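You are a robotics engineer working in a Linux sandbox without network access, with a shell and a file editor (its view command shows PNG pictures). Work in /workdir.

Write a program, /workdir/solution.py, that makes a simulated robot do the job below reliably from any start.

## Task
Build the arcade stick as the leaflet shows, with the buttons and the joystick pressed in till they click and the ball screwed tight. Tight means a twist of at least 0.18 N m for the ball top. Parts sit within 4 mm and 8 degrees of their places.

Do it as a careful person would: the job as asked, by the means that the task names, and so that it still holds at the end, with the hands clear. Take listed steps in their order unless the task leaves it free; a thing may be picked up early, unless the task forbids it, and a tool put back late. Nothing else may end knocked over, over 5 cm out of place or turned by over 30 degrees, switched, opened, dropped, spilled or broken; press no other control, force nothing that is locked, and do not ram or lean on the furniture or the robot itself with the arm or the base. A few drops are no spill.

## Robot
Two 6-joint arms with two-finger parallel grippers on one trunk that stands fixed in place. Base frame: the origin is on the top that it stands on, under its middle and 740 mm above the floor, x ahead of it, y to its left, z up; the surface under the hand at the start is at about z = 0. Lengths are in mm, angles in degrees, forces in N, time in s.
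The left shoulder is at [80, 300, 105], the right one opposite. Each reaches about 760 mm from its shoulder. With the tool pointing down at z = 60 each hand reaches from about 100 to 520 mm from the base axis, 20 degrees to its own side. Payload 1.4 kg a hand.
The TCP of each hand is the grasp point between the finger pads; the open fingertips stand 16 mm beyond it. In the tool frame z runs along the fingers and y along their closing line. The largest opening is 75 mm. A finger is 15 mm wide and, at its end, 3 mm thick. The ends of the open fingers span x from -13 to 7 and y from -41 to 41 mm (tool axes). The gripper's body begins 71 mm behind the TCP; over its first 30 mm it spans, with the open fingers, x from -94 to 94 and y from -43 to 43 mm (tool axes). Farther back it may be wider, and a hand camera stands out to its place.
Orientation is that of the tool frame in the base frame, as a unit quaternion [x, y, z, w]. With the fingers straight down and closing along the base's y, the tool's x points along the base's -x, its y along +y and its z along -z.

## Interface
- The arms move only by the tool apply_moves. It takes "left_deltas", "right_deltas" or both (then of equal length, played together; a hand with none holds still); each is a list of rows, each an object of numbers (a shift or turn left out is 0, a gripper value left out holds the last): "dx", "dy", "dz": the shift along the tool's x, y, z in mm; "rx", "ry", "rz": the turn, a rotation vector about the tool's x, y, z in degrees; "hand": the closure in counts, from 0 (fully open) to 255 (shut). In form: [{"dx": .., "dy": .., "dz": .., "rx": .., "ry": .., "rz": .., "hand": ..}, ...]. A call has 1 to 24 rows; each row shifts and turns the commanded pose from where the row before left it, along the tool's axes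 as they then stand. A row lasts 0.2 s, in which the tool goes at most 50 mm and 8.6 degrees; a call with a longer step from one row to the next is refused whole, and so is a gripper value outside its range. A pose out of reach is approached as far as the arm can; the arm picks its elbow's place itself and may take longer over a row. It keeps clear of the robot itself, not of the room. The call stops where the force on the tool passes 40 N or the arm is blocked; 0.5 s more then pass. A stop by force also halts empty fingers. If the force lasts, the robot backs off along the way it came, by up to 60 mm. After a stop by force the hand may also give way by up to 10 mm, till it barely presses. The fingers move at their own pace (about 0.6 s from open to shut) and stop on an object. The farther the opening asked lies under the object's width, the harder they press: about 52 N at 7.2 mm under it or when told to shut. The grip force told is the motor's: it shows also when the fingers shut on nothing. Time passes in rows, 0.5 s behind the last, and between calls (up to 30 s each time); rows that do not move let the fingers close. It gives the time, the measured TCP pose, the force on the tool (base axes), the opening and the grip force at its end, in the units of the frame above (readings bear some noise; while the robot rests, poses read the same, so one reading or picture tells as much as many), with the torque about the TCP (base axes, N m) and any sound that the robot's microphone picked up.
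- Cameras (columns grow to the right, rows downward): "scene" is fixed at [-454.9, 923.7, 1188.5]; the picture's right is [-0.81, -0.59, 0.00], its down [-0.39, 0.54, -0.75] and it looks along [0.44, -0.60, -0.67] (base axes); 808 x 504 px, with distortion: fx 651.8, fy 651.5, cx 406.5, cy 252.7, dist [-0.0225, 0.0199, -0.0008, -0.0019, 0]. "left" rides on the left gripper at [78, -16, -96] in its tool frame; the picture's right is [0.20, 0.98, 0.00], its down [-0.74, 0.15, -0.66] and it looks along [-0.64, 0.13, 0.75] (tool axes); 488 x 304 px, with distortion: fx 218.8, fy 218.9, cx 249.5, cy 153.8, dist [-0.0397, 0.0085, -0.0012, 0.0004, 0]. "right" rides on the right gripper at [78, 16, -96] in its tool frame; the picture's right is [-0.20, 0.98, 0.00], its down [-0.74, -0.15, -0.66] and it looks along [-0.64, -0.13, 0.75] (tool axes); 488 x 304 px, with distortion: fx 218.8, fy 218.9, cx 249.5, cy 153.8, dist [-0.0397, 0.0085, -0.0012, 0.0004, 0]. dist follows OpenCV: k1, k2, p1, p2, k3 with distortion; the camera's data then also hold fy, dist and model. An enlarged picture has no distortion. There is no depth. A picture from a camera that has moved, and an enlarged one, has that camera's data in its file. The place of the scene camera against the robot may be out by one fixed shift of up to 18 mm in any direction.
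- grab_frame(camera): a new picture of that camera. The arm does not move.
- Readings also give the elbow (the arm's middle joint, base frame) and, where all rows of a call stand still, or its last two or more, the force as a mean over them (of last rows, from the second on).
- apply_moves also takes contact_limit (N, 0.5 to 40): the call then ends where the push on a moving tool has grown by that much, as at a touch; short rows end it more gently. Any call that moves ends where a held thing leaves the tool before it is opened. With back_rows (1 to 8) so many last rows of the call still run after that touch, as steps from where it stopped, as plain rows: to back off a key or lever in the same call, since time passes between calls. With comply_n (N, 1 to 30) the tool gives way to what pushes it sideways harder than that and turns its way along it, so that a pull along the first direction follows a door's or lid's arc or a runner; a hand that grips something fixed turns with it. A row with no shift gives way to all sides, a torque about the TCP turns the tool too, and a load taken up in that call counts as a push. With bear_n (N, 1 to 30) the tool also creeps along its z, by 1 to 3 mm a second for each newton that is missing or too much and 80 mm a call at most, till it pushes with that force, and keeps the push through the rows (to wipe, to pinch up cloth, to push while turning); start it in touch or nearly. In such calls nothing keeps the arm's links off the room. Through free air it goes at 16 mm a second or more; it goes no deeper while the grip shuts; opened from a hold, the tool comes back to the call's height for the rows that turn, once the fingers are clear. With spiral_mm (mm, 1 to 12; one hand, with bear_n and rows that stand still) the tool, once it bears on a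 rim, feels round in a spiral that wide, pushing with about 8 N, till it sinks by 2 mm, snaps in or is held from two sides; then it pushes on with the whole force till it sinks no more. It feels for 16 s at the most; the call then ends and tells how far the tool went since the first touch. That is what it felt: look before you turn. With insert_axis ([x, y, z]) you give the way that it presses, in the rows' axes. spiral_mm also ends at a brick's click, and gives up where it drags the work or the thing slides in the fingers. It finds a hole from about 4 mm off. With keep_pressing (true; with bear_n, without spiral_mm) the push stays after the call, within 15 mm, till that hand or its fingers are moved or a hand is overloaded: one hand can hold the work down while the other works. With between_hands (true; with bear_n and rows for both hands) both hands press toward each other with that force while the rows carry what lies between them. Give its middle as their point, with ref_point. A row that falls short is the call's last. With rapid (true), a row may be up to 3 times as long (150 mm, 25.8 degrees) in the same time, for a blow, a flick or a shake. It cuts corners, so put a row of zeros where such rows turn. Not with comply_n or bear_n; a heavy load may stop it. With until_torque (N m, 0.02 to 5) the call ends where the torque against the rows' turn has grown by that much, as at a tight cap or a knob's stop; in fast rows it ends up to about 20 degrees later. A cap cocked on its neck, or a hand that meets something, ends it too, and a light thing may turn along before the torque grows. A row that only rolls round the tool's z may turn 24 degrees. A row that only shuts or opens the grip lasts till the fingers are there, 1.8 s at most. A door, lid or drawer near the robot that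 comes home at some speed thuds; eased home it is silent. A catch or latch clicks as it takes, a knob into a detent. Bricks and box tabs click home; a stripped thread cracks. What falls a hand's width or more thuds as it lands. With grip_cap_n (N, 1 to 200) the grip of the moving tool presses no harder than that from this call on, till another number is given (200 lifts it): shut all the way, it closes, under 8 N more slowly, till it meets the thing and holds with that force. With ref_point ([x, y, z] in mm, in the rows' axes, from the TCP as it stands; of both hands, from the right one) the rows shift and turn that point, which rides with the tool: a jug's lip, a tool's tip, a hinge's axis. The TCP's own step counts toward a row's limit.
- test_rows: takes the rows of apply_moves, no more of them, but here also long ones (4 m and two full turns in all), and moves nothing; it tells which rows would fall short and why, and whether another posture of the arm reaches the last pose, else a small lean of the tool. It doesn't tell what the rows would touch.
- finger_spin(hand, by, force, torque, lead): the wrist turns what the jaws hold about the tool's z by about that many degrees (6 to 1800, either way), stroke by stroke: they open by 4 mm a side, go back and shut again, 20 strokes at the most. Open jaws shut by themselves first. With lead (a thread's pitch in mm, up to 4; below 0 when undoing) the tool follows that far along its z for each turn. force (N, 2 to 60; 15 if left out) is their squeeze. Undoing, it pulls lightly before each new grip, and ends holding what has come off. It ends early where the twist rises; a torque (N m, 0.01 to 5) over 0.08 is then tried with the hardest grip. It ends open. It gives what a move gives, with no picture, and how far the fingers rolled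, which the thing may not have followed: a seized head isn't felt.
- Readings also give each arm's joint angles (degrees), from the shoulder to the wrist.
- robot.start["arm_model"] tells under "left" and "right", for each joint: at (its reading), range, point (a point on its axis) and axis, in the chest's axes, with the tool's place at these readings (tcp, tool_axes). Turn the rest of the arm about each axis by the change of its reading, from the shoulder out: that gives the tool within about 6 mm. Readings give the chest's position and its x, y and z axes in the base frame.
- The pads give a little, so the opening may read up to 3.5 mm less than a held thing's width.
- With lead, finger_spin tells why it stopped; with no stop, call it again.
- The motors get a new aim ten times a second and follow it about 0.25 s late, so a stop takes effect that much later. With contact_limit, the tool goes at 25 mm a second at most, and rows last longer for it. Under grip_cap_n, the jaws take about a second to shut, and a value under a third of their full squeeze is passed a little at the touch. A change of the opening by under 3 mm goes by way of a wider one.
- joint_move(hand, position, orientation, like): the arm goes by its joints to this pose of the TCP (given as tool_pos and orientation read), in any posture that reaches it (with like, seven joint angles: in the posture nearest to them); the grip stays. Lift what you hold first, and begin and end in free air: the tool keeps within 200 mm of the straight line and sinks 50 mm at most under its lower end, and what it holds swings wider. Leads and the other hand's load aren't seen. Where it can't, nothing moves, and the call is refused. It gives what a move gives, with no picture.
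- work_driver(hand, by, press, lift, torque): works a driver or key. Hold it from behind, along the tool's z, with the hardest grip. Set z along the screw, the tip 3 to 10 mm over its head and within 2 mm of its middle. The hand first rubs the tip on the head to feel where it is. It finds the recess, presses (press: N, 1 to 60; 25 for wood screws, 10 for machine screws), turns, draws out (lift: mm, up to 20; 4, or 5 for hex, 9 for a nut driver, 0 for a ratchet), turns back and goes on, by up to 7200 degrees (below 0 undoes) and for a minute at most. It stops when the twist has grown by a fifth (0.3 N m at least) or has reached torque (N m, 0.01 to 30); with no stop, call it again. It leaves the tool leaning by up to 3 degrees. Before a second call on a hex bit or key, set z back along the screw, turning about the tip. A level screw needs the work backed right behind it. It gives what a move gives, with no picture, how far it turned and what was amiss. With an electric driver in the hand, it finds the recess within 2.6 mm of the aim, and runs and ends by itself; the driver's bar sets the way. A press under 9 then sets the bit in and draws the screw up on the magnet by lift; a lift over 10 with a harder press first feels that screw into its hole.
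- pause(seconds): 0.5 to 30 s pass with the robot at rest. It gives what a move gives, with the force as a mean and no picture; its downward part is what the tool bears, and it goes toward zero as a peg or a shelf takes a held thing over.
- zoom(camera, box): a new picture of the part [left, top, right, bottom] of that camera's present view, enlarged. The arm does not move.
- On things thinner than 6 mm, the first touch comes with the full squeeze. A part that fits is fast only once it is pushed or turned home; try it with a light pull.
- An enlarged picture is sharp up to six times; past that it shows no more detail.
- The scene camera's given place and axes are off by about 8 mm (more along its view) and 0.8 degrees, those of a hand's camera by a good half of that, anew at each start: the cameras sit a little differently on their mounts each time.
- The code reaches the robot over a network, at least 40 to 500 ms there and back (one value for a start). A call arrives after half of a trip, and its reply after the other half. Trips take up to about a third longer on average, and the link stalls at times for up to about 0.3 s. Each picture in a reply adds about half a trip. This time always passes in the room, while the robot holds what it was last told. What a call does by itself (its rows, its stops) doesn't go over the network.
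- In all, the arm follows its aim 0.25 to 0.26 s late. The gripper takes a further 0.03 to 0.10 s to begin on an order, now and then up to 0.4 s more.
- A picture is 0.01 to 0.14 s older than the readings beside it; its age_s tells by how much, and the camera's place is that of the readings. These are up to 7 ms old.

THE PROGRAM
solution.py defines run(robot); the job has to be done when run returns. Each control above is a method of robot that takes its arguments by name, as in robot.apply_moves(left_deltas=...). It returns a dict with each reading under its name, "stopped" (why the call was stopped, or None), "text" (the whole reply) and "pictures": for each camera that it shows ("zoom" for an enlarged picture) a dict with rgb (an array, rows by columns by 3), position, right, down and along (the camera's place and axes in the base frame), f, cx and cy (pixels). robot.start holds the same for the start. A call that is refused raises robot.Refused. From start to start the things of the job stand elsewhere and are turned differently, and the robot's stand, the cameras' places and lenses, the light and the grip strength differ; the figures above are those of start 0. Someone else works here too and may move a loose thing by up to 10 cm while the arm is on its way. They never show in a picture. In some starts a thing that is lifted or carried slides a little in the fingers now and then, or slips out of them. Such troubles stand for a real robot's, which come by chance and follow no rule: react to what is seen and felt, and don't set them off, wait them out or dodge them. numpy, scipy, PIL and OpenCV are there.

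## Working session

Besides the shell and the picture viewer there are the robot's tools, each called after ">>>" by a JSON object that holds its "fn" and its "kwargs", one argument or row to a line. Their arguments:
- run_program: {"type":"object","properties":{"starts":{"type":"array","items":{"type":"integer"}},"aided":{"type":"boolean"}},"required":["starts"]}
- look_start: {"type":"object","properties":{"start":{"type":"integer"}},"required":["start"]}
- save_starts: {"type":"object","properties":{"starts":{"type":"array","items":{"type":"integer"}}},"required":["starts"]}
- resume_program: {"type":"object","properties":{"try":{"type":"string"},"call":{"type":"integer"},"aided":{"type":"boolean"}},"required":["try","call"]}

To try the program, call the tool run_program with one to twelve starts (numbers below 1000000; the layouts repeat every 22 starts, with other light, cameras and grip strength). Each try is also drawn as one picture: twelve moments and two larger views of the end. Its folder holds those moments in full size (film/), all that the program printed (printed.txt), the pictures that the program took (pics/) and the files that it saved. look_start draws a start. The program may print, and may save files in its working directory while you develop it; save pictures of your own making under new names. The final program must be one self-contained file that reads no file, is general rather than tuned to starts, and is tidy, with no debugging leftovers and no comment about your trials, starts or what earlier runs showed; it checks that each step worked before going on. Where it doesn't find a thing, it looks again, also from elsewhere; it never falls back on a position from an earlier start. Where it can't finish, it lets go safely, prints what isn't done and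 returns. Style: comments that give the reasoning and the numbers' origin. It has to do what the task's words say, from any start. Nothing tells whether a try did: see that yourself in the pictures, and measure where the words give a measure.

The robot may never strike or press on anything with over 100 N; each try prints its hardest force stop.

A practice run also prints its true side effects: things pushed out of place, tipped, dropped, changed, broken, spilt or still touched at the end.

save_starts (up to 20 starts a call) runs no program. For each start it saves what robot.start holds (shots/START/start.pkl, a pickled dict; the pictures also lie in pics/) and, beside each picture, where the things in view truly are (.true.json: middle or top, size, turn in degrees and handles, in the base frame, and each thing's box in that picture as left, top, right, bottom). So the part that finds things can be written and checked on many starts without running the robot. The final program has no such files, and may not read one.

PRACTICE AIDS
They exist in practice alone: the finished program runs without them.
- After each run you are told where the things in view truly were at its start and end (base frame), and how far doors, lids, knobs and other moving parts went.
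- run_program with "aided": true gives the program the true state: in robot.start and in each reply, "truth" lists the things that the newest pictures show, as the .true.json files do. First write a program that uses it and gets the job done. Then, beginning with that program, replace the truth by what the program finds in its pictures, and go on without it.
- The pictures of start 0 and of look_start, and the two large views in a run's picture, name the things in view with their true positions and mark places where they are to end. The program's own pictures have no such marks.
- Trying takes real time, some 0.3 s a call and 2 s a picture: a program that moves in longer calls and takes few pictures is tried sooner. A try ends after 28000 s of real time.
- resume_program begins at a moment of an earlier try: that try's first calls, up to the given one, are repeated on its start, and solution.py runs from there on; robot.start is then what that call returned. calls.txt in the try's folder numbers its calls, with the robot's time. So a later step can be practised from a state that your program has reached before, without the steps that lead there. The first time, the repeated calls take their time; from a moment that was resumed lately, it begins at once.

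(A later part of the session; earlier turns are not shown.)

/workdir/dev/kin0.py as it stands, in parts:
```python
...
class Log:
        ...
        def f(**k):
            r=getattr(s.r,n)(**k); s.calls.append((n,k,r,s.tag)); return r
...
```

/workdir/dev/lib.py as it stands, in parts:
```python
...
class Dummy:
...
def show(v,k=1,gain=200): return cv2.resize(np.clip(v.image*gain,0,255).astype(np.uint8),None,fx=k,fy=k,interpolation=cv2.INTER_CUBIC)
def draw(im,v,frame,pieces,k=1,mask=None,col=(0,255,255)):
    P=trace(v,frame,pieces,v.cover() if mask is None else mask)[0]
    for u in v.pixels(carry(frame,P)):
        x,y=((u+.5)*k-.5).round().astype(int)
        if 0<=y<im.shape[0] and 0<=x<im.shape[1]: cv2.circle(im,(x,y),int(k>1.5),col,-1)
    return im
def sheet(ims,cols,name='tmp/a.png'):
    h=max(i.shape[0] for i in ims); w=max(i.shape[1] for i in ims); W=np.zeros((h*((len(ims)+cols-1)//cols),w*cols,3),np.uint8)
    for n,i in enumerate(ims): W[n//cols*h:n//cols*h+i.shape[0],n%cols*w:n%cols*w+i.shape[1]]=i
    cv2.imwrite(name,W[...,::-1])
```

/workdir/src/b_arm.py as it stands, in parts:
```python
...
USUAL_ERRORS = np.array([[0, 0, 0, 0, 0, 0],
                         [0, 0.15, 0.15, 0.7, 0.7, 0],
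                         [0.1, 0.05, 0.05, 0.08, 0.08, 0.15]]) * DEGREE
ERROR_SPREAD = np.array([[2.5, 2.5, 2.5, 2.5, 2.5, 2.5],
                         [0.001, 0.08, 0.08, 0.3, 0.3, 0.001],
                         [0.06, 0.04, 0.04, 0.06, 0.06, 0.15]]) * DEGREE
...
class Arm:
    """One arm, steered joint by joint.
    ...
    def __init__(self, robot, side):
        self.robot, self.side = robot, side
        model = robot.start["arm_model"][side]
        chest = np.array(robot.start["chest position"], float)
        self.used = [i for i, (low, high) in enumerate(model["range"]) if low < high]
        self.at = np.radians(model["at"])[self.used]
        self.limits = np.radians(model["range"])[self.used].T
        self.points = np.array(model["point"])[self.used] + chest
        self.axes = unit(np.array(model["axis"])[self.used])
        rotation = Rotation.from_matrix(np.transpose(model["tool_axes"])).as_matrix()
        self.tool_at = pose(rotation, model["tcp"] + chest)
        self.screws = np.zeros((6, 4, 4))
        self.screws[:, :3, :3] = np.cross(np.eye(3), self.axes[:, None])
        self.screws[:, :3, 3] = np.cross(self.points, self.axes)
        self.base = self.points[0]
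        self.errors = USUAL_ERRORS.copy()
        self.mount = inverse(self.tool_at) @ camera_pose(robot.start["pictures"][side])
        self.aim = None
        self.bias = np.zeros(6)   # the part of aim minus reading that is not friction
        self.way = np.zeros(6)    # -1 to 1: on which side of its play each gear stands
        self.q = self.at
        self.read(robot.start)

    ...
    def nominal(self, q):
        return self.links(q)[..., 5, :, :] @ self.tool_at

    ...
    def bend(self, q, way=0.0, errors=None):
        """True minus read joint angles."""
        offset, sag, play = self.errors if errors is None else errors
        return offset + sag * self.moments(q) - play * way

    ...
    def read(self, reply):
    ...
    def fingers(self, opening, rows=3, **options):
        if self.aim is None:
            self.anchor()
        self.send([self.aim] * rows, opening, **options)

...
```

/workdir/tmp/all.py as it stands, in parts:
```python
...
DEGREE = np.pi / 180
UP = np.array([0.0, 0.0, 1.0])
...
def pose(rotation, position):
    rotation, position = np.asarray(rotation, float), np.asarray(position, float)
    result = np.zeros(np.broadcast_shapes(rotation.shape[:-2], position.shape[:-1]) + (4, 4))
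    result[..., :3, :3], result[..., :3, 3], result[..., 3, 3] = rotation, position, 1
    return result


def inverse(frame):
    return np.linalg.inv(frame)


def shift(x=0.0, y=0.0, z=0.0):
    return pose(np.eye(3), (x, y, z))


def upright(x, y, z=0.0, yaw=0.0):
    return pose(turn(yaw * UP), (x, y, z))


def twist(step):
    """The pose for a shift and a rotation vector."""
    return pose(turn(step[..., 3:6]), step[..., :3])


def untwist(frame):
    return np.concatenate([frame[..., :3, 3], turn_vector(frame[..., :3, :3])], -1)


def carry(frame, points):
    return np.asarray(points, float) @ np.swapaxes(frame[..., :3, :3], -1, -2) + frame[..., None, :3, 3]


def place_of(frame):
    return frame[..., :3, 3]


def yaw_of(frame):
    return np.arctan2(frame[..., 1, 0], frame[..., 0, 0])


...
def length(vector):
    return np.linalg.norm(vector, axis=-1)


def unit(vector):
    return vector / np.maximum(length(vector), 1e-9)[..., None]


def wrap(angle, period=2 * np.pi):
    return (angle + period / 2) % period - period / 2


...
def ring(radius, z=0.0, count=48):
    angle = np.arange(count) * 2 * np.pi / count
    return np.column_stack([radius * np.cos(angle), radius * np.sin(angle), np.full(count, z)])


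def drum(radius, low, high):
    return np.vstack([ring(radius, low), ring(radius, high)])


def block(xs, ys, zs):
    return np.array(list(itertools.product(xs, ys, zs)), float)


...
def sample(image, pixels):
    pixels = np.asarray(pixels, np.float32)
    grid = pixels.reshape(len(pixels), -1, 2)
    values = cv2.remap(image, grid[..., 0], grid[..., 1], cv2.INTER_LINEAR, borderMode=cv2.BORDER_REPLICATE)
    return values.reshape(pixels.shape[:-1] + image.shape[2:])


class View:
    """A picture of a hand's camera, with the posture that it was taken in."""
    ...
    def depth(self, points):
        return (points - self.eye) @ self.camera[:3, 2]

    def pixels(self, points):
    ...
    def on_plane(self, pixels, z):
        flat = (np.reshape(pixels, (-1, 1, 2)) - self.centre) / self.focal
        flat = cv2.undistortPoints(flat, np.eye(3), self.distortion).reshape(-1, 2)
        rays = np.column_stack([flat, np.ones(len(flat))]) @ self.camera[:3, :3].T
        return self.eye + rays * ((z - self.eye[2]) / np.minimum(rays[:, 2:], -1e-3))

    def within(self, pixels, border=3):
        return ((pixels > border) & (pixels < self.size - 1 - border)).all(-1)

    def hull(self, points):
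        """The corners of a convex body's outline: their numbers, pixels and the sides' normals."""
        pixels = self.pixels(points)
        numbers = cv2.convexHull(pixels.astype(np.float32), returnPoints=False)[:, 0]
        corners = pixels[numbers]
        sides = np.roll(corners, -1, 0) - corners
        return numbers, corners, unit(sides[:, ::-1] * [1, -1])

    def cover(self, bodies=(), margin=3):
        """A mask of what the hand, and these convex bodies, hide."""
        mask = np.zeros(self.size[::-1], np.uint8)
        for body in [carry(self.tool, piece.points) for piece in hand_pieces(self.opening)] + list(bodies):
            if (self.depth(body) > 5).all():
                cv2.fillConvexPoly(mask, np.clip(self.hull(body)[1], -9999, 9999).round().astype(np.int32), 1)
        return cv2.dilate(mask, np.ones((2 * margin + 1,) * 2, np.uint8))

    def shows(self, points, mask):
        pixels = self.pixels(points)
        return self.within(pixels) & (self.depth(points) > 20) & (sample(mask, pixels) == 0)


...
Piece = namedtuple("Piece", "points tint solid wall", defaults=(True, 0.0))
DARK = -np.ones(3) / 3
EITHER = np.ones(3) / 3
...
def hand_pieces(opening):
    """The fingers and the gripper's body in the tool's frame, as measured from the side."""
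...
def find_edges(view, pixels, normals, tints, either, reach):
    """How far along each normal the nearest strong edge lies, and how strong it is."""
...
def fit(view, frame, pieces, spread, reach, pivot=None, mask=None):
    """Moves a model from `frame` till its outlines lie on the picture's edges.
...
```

View /workdir/tmp/a.png

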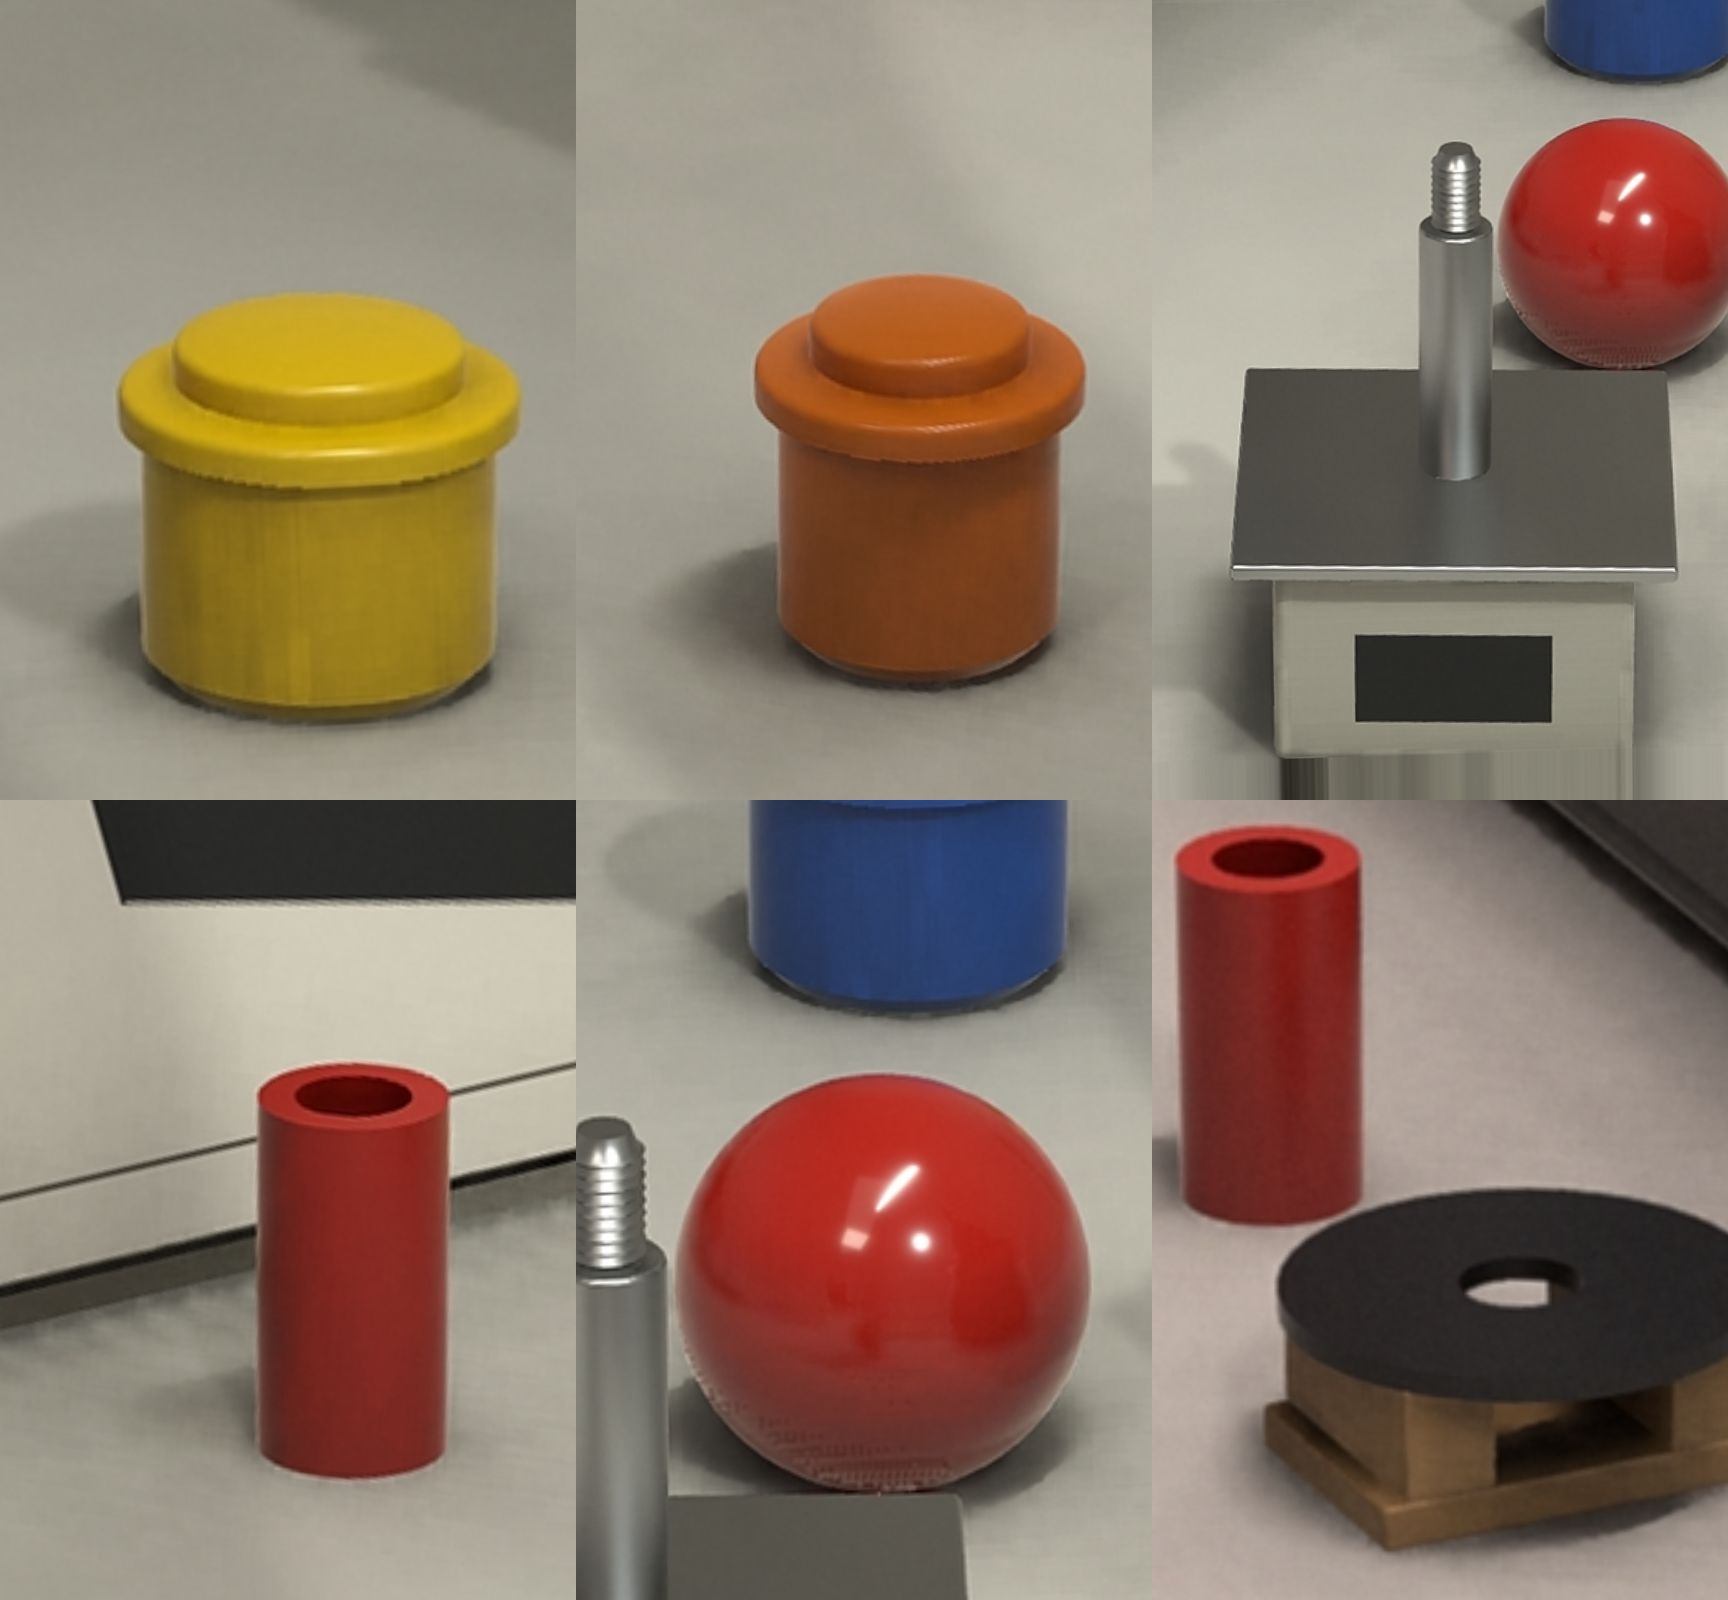

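```bash
cd /workdir/src && cat > d_models.py <<'E'
# ---------------------------------------------------------------- the parts and the case

# The plastics' colours against white (RGB), and their hues in degrees.
COLOURS = {"red": (0.76, 0.22, 0.19), "orange": (0.95, 0.50, 0.17), "yellow": (0.87, 0.71, 0.14),
           "green": (0.22, 0.55, 0.29), "blue": (0.21, 0.39, 0.79), "purple": (0.44, 0.27, 0.67)}
HUES = {"red": 3, "orange": 25, "yellow": 47, "green": 132, "blue": 221, "purple": 265}

# Sizes as measured in enlarged pictures of the parts.
CASE_HEIGHT, CASE_HALF = 52.0, np.array([140.0, 88.0])
FLANGE_AT = 22.0        # a button's flange rests on the plate this far above its foot
PLATE_AT = 27.5         # likewise the joystick's mounting plate
PLATE_TOP, SHOULDER_AT, SHAFT_TOP = 29.0, 62.0, 73.0
STAND_HEIGHT = 14.0     # the washer lies on a stand
SLEEVE_HEIGHT = 31.0
BALL_RADIUS, BALL_MIDDLE = 17.5, 14.5

# `pieces` model the outline; `radius` and `height` bound the part; `rest` is the height
# of its foot where it lies loose.  The fingers close on `width`, at `grip` above the foot,
# and their tips reach `below` lower than that.
Kind = namedtuple("Kind", "name colour pieces radius height rest width grip below")


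def chroma(colour):
    """The direction in RGB in which a colour differs from every grey, so shadows don't show."""
    rgb = np.array(COLOURS[colour])
    return unit(rgb - rgb.mean()) * 0.7


def button(colour, body):
    tint = chroma(colour)
    pieces = [Piece(np.vstack([ring(body - 1.5), drum(body, 1.8, FLANGE_AT)]), tint),
              Piece(np.vstack([drum(body + 1.95, FLANGE_AT, 24.8), ring(body + 1.1, 25.7)]), tint),
              Piece(np.vstack([drum(body - 2.75, 25, 28), ring(body - 3.8, 29.2), ring(5, 29.8)]), tint)]
    return Kind(colour + " button", colour, pieces, body + 2, 30.0, 0.0, 2 * body + 3.9, 23.5, 9.0)


def ball_points():
    heights = BALL_RADIUS * np.sin(np.linspace(-np.arcsin(BALL_MIDDLE / BALL_RADIUS), 1.5, 22))
    return np.vstack([ring(np.sqrt(BALL_RADIUS ** 2 - z * z), BALL_MIDDLE + z) for z in heights])


BUTTONS = {colour: button(colour, 11.8 if colour in ("orange", "purple") else 14.8) for colour in COLOURS}
JOYSTICK = Kind("joystick", None,
                [Piece(block((-27, 27), (-27, 27), (PLATE_AT, PLATE_TOP)), EITHER, False),
                 Piece(drum(4.5, PLATE_TOP, SHOULDER_AT), EITHER),
                 Piece(np.vstack([drum(3, SHOULDER_AT, SHAFT_TOP - 1), ring(2, SHAFT_TOP)]), EITHER)],
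                38.0, SHAFT_TOP, 0.0, 9.0, 50.0, 12.0)
WASHER = Kind("dust washer", None, [Piece(drum(20, 0, 2), DARK)], 20.0, 2.0, STAND_HEIGHT, 40.0, 1.0, 4.0)
SLEEVE = Kind("shaft sleeve", "red", [Piece(drum(8, 0, SLEEVE_HEIGHT), chroma("red"))],
              8.0, SLEEVE_HEIGHT, 0.0, 16.0, 23.0, 9.0)
BALL = Kind("ball top", "red", [Piece(ball_points(), chroma("red"))],
            BALL_RADIUS, 32.0, 0.0, 2 * BALL_RADIUS, BALL_MIDDLE, 8.0)

# The leaflet's steps 2 to 8: which part goes where, with its foot in the case's frame.
Seat = namedtuple("Seat", "kind place")
STICK_X, STICK_Y = -89.0, -10.0
BUTTON_SEATS = [Seat(BUTTONS[colour], (x, y, -FLANGE_AT)) for colour, x, y in (
    ("orange", 26, 60), ("purple", 68, 60),
    ("red", -16, -4), ("yellow", 26, 8), ("green", 68, 8), ("blue", 110, -4),
    ("green", -16, -48), ("blue", 26, -36), ("red", 68, -36), ("yellow", 110, -48))]
STICK_SEAT, WASHER_SEAT, SLEEVE_SEAT, BALL_SEAT = (
    Seat(kind, (STICK_X, STICK_Y, z - PLATE_AT))
    for kind, z in ((JOYSTICK, 0), (WASHER, PLATE_TOP), (SLEEVE, PLATE_TOP + 2), (BALL, SHOULDER_AT)))
SEATS = BUTTON_SEATS + [STICK_SEAT, WASHER_SEAT, SLEEVE_SEAT, BALL_SEAT]


def placed(pieces, frame):
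    return [piece._replace(points=carry(frame, piece.points)) for piece in pieces]


def hole_piece(seat):
    if seat is STICK_SEAT:
        outline = block((-22.55, 22.55), (-22.55, 22.55), (0,))
    else:
        outline = ring(seat.kind.radius - 1.75)
    return Piece(outline + (*seat.place[:2], 0), DARK, False, 3.0)


def label_pieces():
    """The dark strip on the case with its four coloured patches."""
    pieces = [Piece(block((-131, -1), (47, 77.2), (0,)), DARK, False)]
    for x, colour in ((-105.6, "red"), (-78.2, "yellow"), (-50.9, "green"), (-23.6, "blue")):
        corners = block((-9.9, 9.9), (-10.5, 10.5), (0,))
        corners[:, 0] += 0.495 * corners[:, 1]
        pieces.append(Piece(corners + (x, 62.1, 0), unit(np.array(COLOURS[colour])) * 0.6, False))
    return pieces


def case_pieces(filled):
    """What shows on top of the case when the first `filled` seats hold their parts."""
    pieces = label_pieces()
    for number, seat in enumerate(SEATS):
        if number >= filled:
            pieces += [hole_piece(seat)] if number <= len(BUTTON_SEATS) else []
        elif number < len(BUTTON_SEATS):
            pieces += placed(seat.kind.pieces[1:], shift(*seat.place))
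        else:
            pieces += [piece._replace(solid=piece.solid and seat is not WASHER_SEAT)
                       for piece in placed(seat.kind.pieces, shift(*seat.place))]
    return pieces


def case_body(case):
    return carry(case, block((-CASE_HALF[0], CASE_HALF[0]), (-CASE_HALF[1], CASE_HALF[1]), (-CASE_HEIGHT, 0)))


E
cat > e_find.py <<'E'
# ---------------------------------------------------------------- finding things in a picture

def grid_around(centre, half, cell):
    steps = np.arange(-half, half + cell / 2, cell)
    return np.stack(np.meshgrid(centre[0] + steps, centre[1] + steps, indexing="ij"), -1)


def from_above(view, grid, z, mask):
    """The picture laid on a level plane, and where it shows that plane."""
    points = np.dstack([grid, np.full(grid.shape[:2], z)])
    return sample(view.image, view.pixels(points)), view.shows(points, mask)


def peaks(scores, count, apart):
    """The places of the highest scores, no two closer than `apart` cells."""
    scores = scores.copy()
    for _ in range(count):
        i, j = np.unravel_index(scores.argmax(), scores.shape)
        yield i, j
        scores[max(0, i - apart):i + apart + 1, max(0, j - apart):j + apart + 1] = -np.inf


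def case_pattern(filled, yaw, cell):
    """Where the case's top is dark (channel 0) and coloured (channel 1), seen from above."""
    half = int(170 / cell)
    pattern = np.zeros((2, 2 * half + 1, 2 * half + 1), np.float32)

    def paint(points, dark, coloured):
        corners = cv2.convexHull(((carry(upright(0, 0, 0, yaw), points)[:, 1::-1] / cell + half) * 16).astype(np.int32))
        for layer, value in zip(pattern, (dark, coloured)):
            cv2.fillConvexPoly(layer, corners, value, shift=4)

    paint(case_body(np.eye(4)) * 0.95, -0.6, -0.6)
    strip, *patches = label_pieces()
    paint(strip.points, 0.3, 0.3)
    for patch in patches:
        paint(patch.points, 0, 1.5)
    for number, seat in enumerate(SEATS[:len(BUTTON_SEATS) + 1]):
        paint(hole_piece(seat).points, float(number >= filled), float(number < filled and seat is not STICK_SEAT))
    return np.dstack(pattern)


def find_case(view, filled, heights=(0.0,), yaws=np.arange(60) * 6 * DEGREE):
    """The case's pose as this picture alone tells it, or None.

    Before the calibration the camera's height is in doubt, so several are tried.
    """
    cell, mask, guesses = 5.0, view.cover(), []
    grid = grid_around(view.eye[:2] + 150 * unit(view.camera[:2, 2]), 330, cell)
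    patterns = [case_pattern(filled, yaw, cell) for yaw in yaws]
    for z in CASE_HEIGHT + np.array(heights):
        image, seen = from_above(view, grid, z, mask)
        value = image.max(2)
        ground = cv2.morphologyEx(value, cv2.MORPH_CLOSE, np.ones((13, 13), np.uint8))
        dark = np.clip((0.65 - value / (ground + 1e-3)) / 0.25, 0, 1)
        coloured = np.clip(((value - image.min(2)) / (value + 0.1) - 0.25) / 0.2, 0, 1)
        marks = np.dstack([dark * (1 - coloured), coloured]) * seen[..., None]
        half = len(patterns[0]) // 2
        marks = np.pad(marks, ((half, half), (half, half), (0, 0)))
        scores = np.array([cv2.matchTemplate(marks, pattern, cv2.TM_CCORR) for pattern in patterns])
        guesses += [(scores[:, i, j].max(), upright(*grid[i, j], z, yaws[scores[:, i, j].argmax()]))
                    for i, j in peaks(scores.max(0), 2, 4)]
    guesses.sort(key=lambda guess: -guess[0])
    # A score of 90 is about three holes, the least that can fix the pose.
    fits = [fit(view, guess, case_pieces(filled), [25] * 3 + [6 * DEGREE] * 3, 8, view.tool, mask)
            for score, guess in guesses[:3] if score > max(90, 0.8 * guesses[0][0])]
    best = max(fits, key=lambda found: found.count * found.support, default=None)
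    return best if best and best.support > 0.7 and best.count > 100 else None


def find_fingers(view):
    """The tool's true pose, by the fingers' outline.  The camera may sit 8 mm off its place."""
    pieces, mask = hand_pieces(view.opening), np.zeros(view.size[::-1], np.uint8)
    starts = [view.tool @ shift(*step) for step in np.vstack([np.zeros(3), 5 * np.eye(3), -5 * np.eye(3)])]
    reach = view.focal[0] / 25   # 5 mm at the fingertips
    fits = [fit(view, start, pieces, [8] * 3 + [0.8 * DEGREE] * 3, reach, view.tool, mask) for start in starts]
    return max(fits, key=lambda found: found.support)


def calibrate(arms, sightings, fingers):
    """Fits the arms' errors, their cameras' mounts and the case's pose to what was seen.

    `sightings` and `fingers` are pairs of a view and a fit in it, of the case and of the
    fingers.  Returns the case's pose and how badly each sighting agrees (1 is usual).
    """
    def whiten(found, floor):
        return np.linalg.cholesky(inverse(inverse(found.information) + np.diag(np.square(floor)))).T

    groups = []
    for arm in arms:
        mine = [(view, found) for view, found in sightings if view.arm is arm]
        tips = [(view, found) for view, found in fingers if view.arm is arm]
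        groups.append(dict(
            arm=arm, q=np.array([view.q for view, _ in mine]), way=np.array([view.way for view, _ in mine]),
            camera_in_case=np.array([inverse(found.pose) @ view.camera for view, found in mine]),
            # What this model of the arm cannot explain: about 0.6 mm and 0.15 degrees.
            weights=np.array([whiten(found, [0.6] * 3 + [0.15 * DEGREE] * 3) for _, found in mine]),
            tips=[(inverse(view.camera) @ found.pose, whiten(found, [0.1] * 3 + [0.1 * DEGREE] * 3))
                  for view, found in tips]))
    first = sightings[0][1].pose
    mount_spread = np.array([5] * 3 + [0.6 * DEGREE] * 3)

    def unpack(state):
        case = upright(first[0, 3] + state[0], first[1, 3] + state[1], CASE_HEIGHT, yaw_of(first) + state[2] * DEGREE)
        return case, [(USUAL_ERRORS + own[:18].reshape(3, 6) * ERROR_SPREAD, arm.given_mount @ twist(own[18:] * mount_spread))
                      for arm, own in zip(arms, state[3:].reshape(-1, 24))]

    def misses(state):
        case, models = unpack(state)
        of_case, of_fingers = [], []
        for group, (errors, mount) in zip(groups, models):
            of_fingers += [weight @ untwist(mount @ tool) for tool, weight in group["tips"]]
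            if len(group["q"]):
                tools = group["arm"].nominal(group["q"] + group["arm"].bend(group["q"], group["way"], errors))
                miss = untwist(inverse(tools) @ case @ group["camera_in_case"] @ inverse(mount))
                of_case += list(np.einsum("nij,nj->ni", group["weights"], miss))
        return np.array(of_case), np.ravel(of_fingers)

    def residuals(state):
        of_case, of_fingers = misses(state)
        # Damping large misses keeps one false sighting from spoiling the rest.
        of_case = of_case / (1 + (length(of_case)[:, None] / 6) ** 2) ** 0.35
        return np.r_[of_case.ravel(), of_fingers, state[3:]]

    state = least_squares(residuals, np.zeros(3 + 24 * len(arms)), max_nfev=40, ftol=1e-4).x
    case, models = unpack(state)
    for arm, (errors, mount) in zip(arms, models):
        arm.errors, arm.mount = errors, mount
    views = [view for arm in arms for view, _ in sightings if view.arm is arm]
    return case, dict(zip(views, length(misses(state)[0]) / np.sqrt(6)))


def colour_masks(view):
    hsv = cv2.cvtColor(view.image, cv2.COLOR_RGB2HSV)
    vivid = (hsv[..., 1] > 0.4) & (hsv[..., 1] * hsv[..., 2] > 0.09)
    # Red, orange and yellow lie 22 degrees apart; the others have more room.
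    return {colour: (vivid & (np.abs(wrap(hsv[..., 0] - hue, 360)) < (10 if hue < 60 else 20))).astype(np.uint8)
            for colour, hue in HUES.items()}


def silhouette(view, frame, kind):
    mask = np.zeros(view.size[::-1], np.uint8)
    for piece in kind.pieces:
        cv2.fillConvexPoly(mask, (view.hull(carry(frame, piece.points))[1] * 8).round().astype(np.int32), 1, shift=3)
    return mask


def loose_spread(kind, sideways):
    """How far off a part that stands on the table may be; its yaw matters only for the joystick."""
    return [sideways, sideways, 1.5, 0.5 * DEGREE, 0.5 * DEGREE, 6 * DEGREE if kind is JOYSTICK else 1e-4]


def on_table(view, kind, frame):
    """Slides a fitted pose along the line of sight till the part stands on the table."""
    ray = place_of(frame) - view.eye
    spot = view.eye + ray * (kind.rest - view.eye[2]) / ray[2]
    return upright(*spot, yaw_of(frame))


def find_coloured(view, hidden):
    """Upright coloured parts on the table, as (kind, pose); `hidden` masks what is known to be else."""
    found = []
    for colour, mask in colour_masks(view).items():
        count, labels, stats, middles = cv2.connectedComponentsWithStats(mask & (1 - hidden))
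        for label in range(1, count):
            spot = view.on_plane(middles[label], 16.0)[0]
            scale = view.focal[0] / max(view.depth(spot), 1)   # pixels per mm
            if not 0.35 < scale or not 150 < stats[label, cv2.CC_STAT_AREA] / scale ** 2 < 2600:
                continue
            blob = cv2.morphologyEx((labels == label).astype(np.uint8), cv2.MORPH_CLOSE, np.ones((5, 5), np.uint8))
            options = []
            for kind in [BUTTONS[colour]] + ([SLEEVE, BALL] if colour == "red" else []):
                result = fit(view, upright(*spot[:2]), kind.pieces, loose_spread(kind, 10), 7 * scale, mask=hidden)
                shape = silhouette(view, result.pose, kind)
                shown = shape & (1 - hidden)
                overlap = (shown & blob).sum() / max((shown | blob).sum(), 1)
                whole = shown.sum() > 0.7 * shape.sum() and view.within(view.pixels(place_of(result.pose) + 15 * UP), 8 * scale)
                if whole and overlap > 0.7 and result.support > 0.7:
                    options.append((overlap + result.support, kind, on_table(view, kind, result.pose)))
            if options:
                found.append(max(options, key=lambda option: option[0]))
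    return found


E
sed -i 's/        self.mount = inverse(self.tool_at) @ camera_pose(robot.start\["pictures"\]\[side\])/        self.given_mount = inverse(self.tool_at) @ camera_pose(robot.start["pictures"][side])\n        self.mount = self.given_mount/' b_arm.py
cd /workdir; cat > tmp/t1.py <<'E'
exec(open('dev/lib.py').read())
ims=[]
for s in range(22):
    st=pickle.load(open(f'shots/{s}/start.pkl','rb')); o=[]
    for side in('left','right'):
        a=Arm(Dummy(st),side); v=View(st['pictures'][side],a); t=time.time(); f=find_fingers(v); x=untwist(inverse(v.tool)@f.pose); x[3:]/=DEGREE
        o+=[x,round(f.support,2),f.count]
        if f.support<.8: ims.append(draw(show(v,1),v,f.pose,hand_pieces(75),1,np.zeros((304,488),np.uint8)))
    print(s,*o,round(time.time()-t,2))
print(np.sqrt(np.diag(inverse(f.information)))*[1,1,1,57,57,57])
ims.append(draw(show(v,1),v,f.pose,hand_pieces(75),1,np.zeros((304,488),np.uint8))); m=v.cover(); im=show(v); im[m>0]//=2; im[m>0,0]+=60; ims.append(im)
sheet(ims[-9:],3)
E
python3 tmp/t1.py
```

```text
0 [-5.11  2.13 -3.22  0.51 -0.54  0.4 ] 0.92 110 [-4.7  -2.03  1.55 -0.6  -0.11 -0.72] 0.92 108 0.08
1 [ 1.96 -0.75 -3.94  1.07 -0.86  0.76] 0.92 113 [ 7.43 -3.77 -3.44 -0.59  0.2  -0.65] 0.85 107 0.08
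2 [ 1.45 -1.15 -8.72  0.4  -0.42  0.64] 0.91 115 [ 3.68  1.73 -3.76 -0.14 -0.47 -0.3 ] 0.92 116 0.09
3 [ 2.44 -0.59 -2.08  0.61 -0.34  1.1 ] 0.93 113 [-4.64 -1.46  4.54 -0.23 -0.67  0.16] 0.91 103 0.08
4 [-0.47 -0.28  1.39  0.58 -0.75  0.71] 0.93 108 [-9.97 -4.09  9.06 -0.11 -0.64 -0.96] 0.92 102 0.08
5 [-3.45  1.68  0.31  0.62 -0.5   0.78] 0.89 104 [-0.12  0.79  6.57 -0.04 -0.43 -0.58] 0.97 111 0.08
6 [-4.   -0.82  2.09  0.96 -0.21  1.03] 0.89 102 [ 2.31 -0.97 -1.46 -0.29 -0.87 -0.57] 0.95 117 0.08
7 [ 3.05 -3.61 -5.86  0.87 -1.19  0.83] 0.89 110 [-0.01  0.1  -1.78 -0.59 -0.53 -1.  ] 0.91 112 0.09
8 [ 1.13 -4.58  0.53  0.67 -0.31  1.12] 0.94 112 [-1.77 -4.58  4.15 -0.44 -0.1  -1.11] 0.92 105 0.08
9 [-5.19 -3.05  4.78  0.27 -0.82  0.59] 0.96 108 [-8.43 -0.76  1.34 -1.19 -0.5  -0.68] 0.97 112 0.08
10 [-0.4  -1.21 -1.13  0.51 -0.54  0.82] 0.93 110 [-3.44  0.47  3.82 -0.33 -0.54 -0.51] 0.97 111 0.08
11 [ 3.43  2.76 -3.24  0.33  0.02  1.  ] 0.9 109 [-3.62  0.71 -7.02  0.51 -1.25 -0.72] 0.54 70 0.09
12 [-1.5   1.51 -4.42  0.2  -0.65  0.96] 0.94 115 [-2.92 -0.08  0.2   0.02 -0.39 -0.91] 0.97 117 0.08
13 [-3.93 -0.37 -1.79  0.52 -0.41  1.55] 0.94 112 [-1.78  0.78  1.74 -0.47 -0.13 -0.83] 0.94 112 0.08
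14 [ 3.59  0.82  1.37  0.39 -0.56  0.44] 0.93 110 [-4.85  0.08 -5.13 -0.24 -0.08 -0.95] 0.94 116 0.08
15 [ 3.48 -1.37 -3.71  0.26 -0.2   1.13] 0.91 113 [ 5.3   2.62 -6.13 -0.46 -0.68 -0.1 ] 0.96 122 0.08
16 [-2.39 -1.79  0.95  0.73 -0.61  0.85] 0.95 112 [ 1.98 -4.71 -9.35 -0.26 -0.37 -1.55] 0.9 115 0.08
17 [-3.36 -0.03  1.11  0.54 -0.19  0.49] 0.97 113 [-4.18 -2.26  1.68 -0.74 -0.46 -0.98] 0.83 97 0.08
18 [-0.38  0.07 -2.94  0.05 -0.25  0.63] 0.88 105 [-2.65 -3.39  2.39 -0.42 -0.17 -0.51] 0.89 104 0.08
19 [ 4.06 -0.87 -5.77  0.39 -0.51  0.61] 0.92 114 [-4.49 -0.61  2.44 -0.1  -0.43 -0.7 ] 1.0 116 0.08
20 [-2.19 -0.03 -6.93  0.62 -0.56  0.33] 0.98 120 [ 0.4  -0.89 -2.91 -0.65 -0.71 -1.  ] 0.89 109 0.09
21 [ 7.82  0.89 -7.03  0.84 -0.14  0.77] 0.89 113 [-0.56 -0.56 -1.15 -0.61 -0.35 -0.74] 0.94 115 0.09
[0.15 0.15 0.36 0.2  0.25 0.33]
```

View /workdir/tmp/a.png

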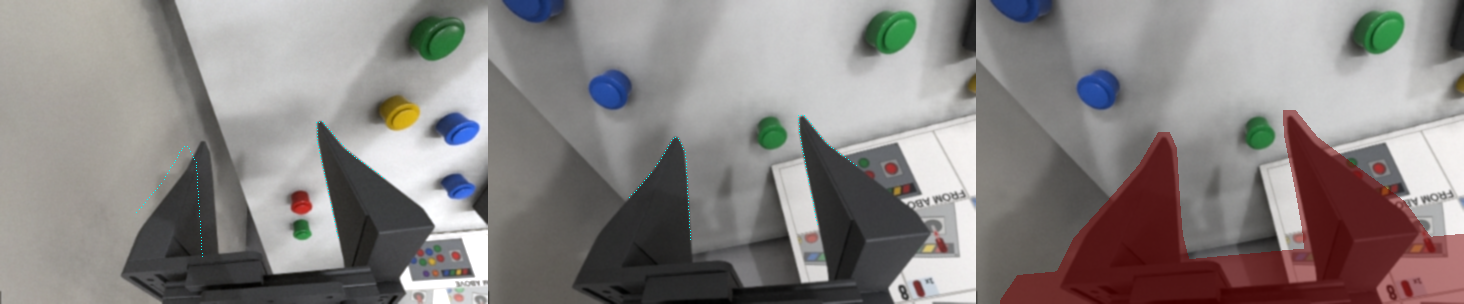

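```bash
cd /workdir; cat > tmp/t2.py <<'E'
exec(open('dev/lib.py').read())
from scipy.sparse import lil_matrix
def segs(g,o,camy):
    t0,t1,t2,xb0,xb1,xb2,xf1,xf2,dy=g; S=[]
    for s in(-1,1):
        y=s*(o/2+dy)
        S+=[([6.5,y+s*t0,16],[xf1,y+s*t1,-11.8],[0,s,0]),([xf1,y+s*t1,-11.8],[xf2,y+s*t2,-30],[0,s,0]),([6.5,y,16],[6.5,y+s*t0,16],[0,0,1]),
            ([6.5,y,16],[xb0,y,16],[0,0,1]),([xb0,y,16],[xb1,y,-11.8],[-1,0,1]),([xb1,y,-11.8],[xb2,y,-30],[-1,0,1])]
    P=[];N=[];D=[]
    for (a,b,n),k in zip(S,[14,12,2,4,12,8]*2):
        a=np.array(a);b=np.array(b); t=((np.arange(k)+1)/(k+1))[:,None]; P.append(a+t*(b-a)); N.append(np.tile(n,(k,1))); D.append(np.tile(b-a,(k,1)))
    return np.vstack(P),np.vstack(N),np.vstack(D)
g0=np.array([3,7.65,15.2,-7,-26.2,-38.7,6.5,6.5,0]); obs=[]
for s in range(22):
    st=pickle.load(open(f'shots/{s}/start.pkl','rb'))
    for side in('left','right'):
        a=Arm(Dummy(st),side); v=View(st['pictures'][side],a); f=find_fingers(v)
        if f.support<.8: continue
        P,N,D=segs(g0,v.opening,0); uv=v.pixels(carry(f.pose,P)); tn=v.pixels(carry(f.pose,P+D*.01))-uv; n=unit(tn[:,::-1]*[1,-1]); n*=np.sign(((v.pixels(carry(f.pose,P+N*.1))-uv)*n).sum(1))[:,None]
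        d,g=find_edges(v,uv,n,np.tile(DARK,(len(P),1)),np.zeros(len(P),bool),2)
        piv=v.camera@inverse(pose(v.arm.mount[:3,:3],[0,0,0]))
        obs.append((v,uv+n*d[:,None],n,g>.03,piv,untwist(inverse(piv)@f.pose@inverse(v.tool)@piv)))
def res(p,raw=False):
    o=[]
    for i,(v,e,n,ok,piv,_) in enumerate(obs):
        x=p[10+6*i:16+6*i]; T=piv@twist(x)@inverse(piv)@v.tool
        r=(((e-v.pixels(carry(T,segs(p[:9],v.opening,0)[0])))*n).sum(1)-p[9])*ok
        o.append(r if raw else np.r_[np.arcsinh(r/.2)*.6,x/([4]*3+[.4*DEGREE]*3)])
    return np.array(o) if raw else np.r_[np.ravel(o),(p[:9]-g0)/[.3,1,2,2,2,2,.3,.5,.1]]
p=np.r_[g0,0,np.ravel([o[5] for o in obs])]; m=110; S=lil_matrix((m*len(obs)+9,len(p))); S[:,:10]=1
for i in range(len(obs)): S[i*m:(i+1)*m,10+6*i:16+6*i]=1
print(np.median(res(p,True),0))
r=least_squares(res,p,jac_sparsity=S,x_scale=np.r_[[1]*10,([1]*3+[.01]*3)*len(obs)],max_nfev=60); p=r.x
print(p[:10]); X=p[10:].reshape(-1,6)*[1,1,1,57,57,57]
for side in('left','right'):
    k=[o[0].arm.side==side for o in obs]; print(side,X[k].mean(0),X[k].std(0))
print(np.median(res(p,True),0))
E
python3 tmp/t2.py
```

```text
[-0.27 -0.2  -0.18 -0.22 -0.25 -0.28 -0.27 -0.24 -0.16 -0.24 -0.2  -0.18 -0.17 -0.08  0.03 -0.    0.01 -0.   -0.01  0.01 -0.02 -0.03 -0.   -0.03 -0.02 -0.06 -0.31  0.   -0.08 -0.06 -0.01 -0.22 -0.56
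 -0.45 -0.33 -0.2  -0.04  0.    0.09  0.04  0.02 -0.03 -0.06 -0.1  -0.13 -0.07 -0.05 -0.02 -0.03 -0.37 -0.62 -0.67 -0.46 -0.28 -0.31 -0.22 -0.32 -0.2  -0.25 -0.19 -0.17 -0.12 -0.24 -0.19 -0.14 -0.13
  0.07  0.06  0.01 -0.01  0.04 -0.02  0.    0.05  0.   -0.01  0.   -0.01 -0.44 -0.22 -0.11 -0.14 -0.05 -0.26 -0.72 -0.56 -0.52 -0.27 -0.14 -0.01  0.11  0.07 -0.    0.    0.    0.   -0.02  0.11  0.04
  0.    0.    0.14  0.05  0.14]
[  1.61   5.52  12.28  -5.02 -25.98 -38.04   7.94   8.75   0.06   1.12]
left [ 0.66 -1.18 -4.19 -0.21 -0.06  0.16] [3.13 1.55 3.33 0.22 0.26 0.22]
right [-0.9   0.15 -1.78  0.37 -0.11  0.01] [3.91 1.93 4.2  0.24 0.25 0.23]
[ 0.    0.05  0.05  0.03  0.05 -0.01  0.02  0.01  0.04  0.    0.    0.   -0.02  0.08 -0.02 -0.03 -0.03 -0.03 -0.01 -0.01 -0.01 -0.01  0.02  0.   -0.01 -0.02 -0.34  0.    0.12  0.14  0.19 -0.02 -0.28
 -0.14 -0.01  0.05  0.15  0.25  0.3   0.17  0.13  0.01 -0.05 -0.14 -0.21 -0.18 -0.16 -0.21 -0.18 -0.13 -0.4  -0.36 -0.04 -0.   -0.05  0.04  0.01  0.02  0.01  0.01  0.01  0.03 -0.02  0.02  0.01  0.02
 -0.01 -0.03  0.01  0.    0.02 -0.   -0.04  0.01  0.01  0.    0.04  0.04 -0.47 -0.07  0.03  0.08  0.11 -0.05 -0.27 -0.11 -0.05  0.    0.13  0.24  0.25  0.22  0.07  0.04 -0.04 -0.15 -0.17 -0.11 -0.15
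 -0.14 -0.06 -0.04 -0.14 -0.06]
```

```bash
cd /workdir; python3 - <<'E'
s=open('tmp/t2.py').read()
s=s.replace("(p[:9]-g0)/[.3,1,2,2,2,2,.3,.5,.1]]","(p[:10]-np.r_[g0,-.1])/[.1,1,2,2,2,2,.1,.1,.03,.003]]").replace("m*len(obs)+9","m*len(obs)+10")
open('tmp/t2.py','w').write(s)
E
python3 tmp/t2.py | tail -8; python3 - <<'E'
exec(open('/workdir/dev/lib.py').read())
st,calls=pickle.load(open('/workdir/runs/008_start7/log.pkl','rb')); a=Arm(Dummy(st),'right'); ims=[]
for n,k,r,t in calls:
    if n not in('zoom','grab_frame'): a.read(r); continue
    if n=='zoom' and k['camera']=='right':
        v=View(r['pictures']['zoom'],a); f=find_fingers(v); x=untwist(inverse(v.tool)@f.pose); x[3:]/=DEGREE; print(a.opening,x,f.support,v.focal)
        im=cv2.resize((255*np.clip(v.image,0,1)**.6).astype(np.uint8),None,fx=1.7,fy=1.7); ims.append(draw(im,v,f.pose,hand_pieces(a.opening),1.7,np.zeros((308,488),np.uint8)))
sheet([ims[i] for i in (0,2,3,5)],2,'/workdir/tmp/a.png')
E
```

```text
  0.    0.    0.14  0.05  0.14]
[  2.66   7.2   14.78  -6.06 -27.39 -39.91   6.96   6.92   0.01  -0.1 ]
left [ 0.39 -0.31 -2.02  0.1  -0.18  0.17] [3.3  1.59 3.42 0.21 0.23 0.23]
right [-1.22 -0.81  0.39  0.05 -0.22 -0.02] [4.08 2.02 4.3  0.23 0.24 0.22]
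[ 0.    0.04  0.04  0.01  0.04 -0.    0.01 -0.01  0.01 -0.02 -0.01 -0.02 -0.04  0.04  0.03  0.02 -0.   -0.02  0.02  0.    0.01  0.    0.01 -0.    0.   -0.01 -0.22  0.    0.15  0.16  0.2  -0.   -0.24
 -0.11 -0.01  0.03  0.1   0.25  0.28  0.16  0.02 -0.11 -0.18 -0.3  -0.3  -0.21 -0.2  -0.23 -0.19 -0.59 -0.98 -0.99 -0.07 -0.01 -0.03  0.03  0.    0.01  0.    0.01  0.01  0.01 -0.03 -0.02 -0.01 -0.01
  0.05 -0.    0.03  0.02  0.04  0.01 -0.02  0.03  0.03  0.    0.04  0.01 -0.4  -0.13  0.04  0.07  0.15 -0.   -0.24 -0.07 -0.04 -0.03  0.11  0.2   0.21  0.17  0.02 -0.01 -0.06 -0.17 -0.33 -0.13 -0.16
 -0.23 -0.18 -0.1  -0.19 -0.18]
75.0 [-0.37  0.4  -1.78 -0.29 -0.81 -0.28] 0.8297872340425532 [587.2 587.2]
57.0 [-0.34  0.37 -1.78 -0.35 -0.84 -0.53] 0.8558558558558559 [587.2 587.2]
40.0 [-0.39  0.47 -1.8  -0.14 -1.   -0.3 ] 0.868421052631579 [587.2 587.2]
22.1 [-0.79  0.42 -1.2   0.04 -1.02  0.06] 0.7685185185185185 [587.2 587.2]
3.9 [-0.19  0.51 -1.93  0.18 -1.02  0.7 ] 0.8539325842696629 [587.2 587.2]
0.0 [-13.1   -2.26  13.06  -0.08  -1.09  -0.3 ] 0.8909090909090909 [587.2 587.2]
```

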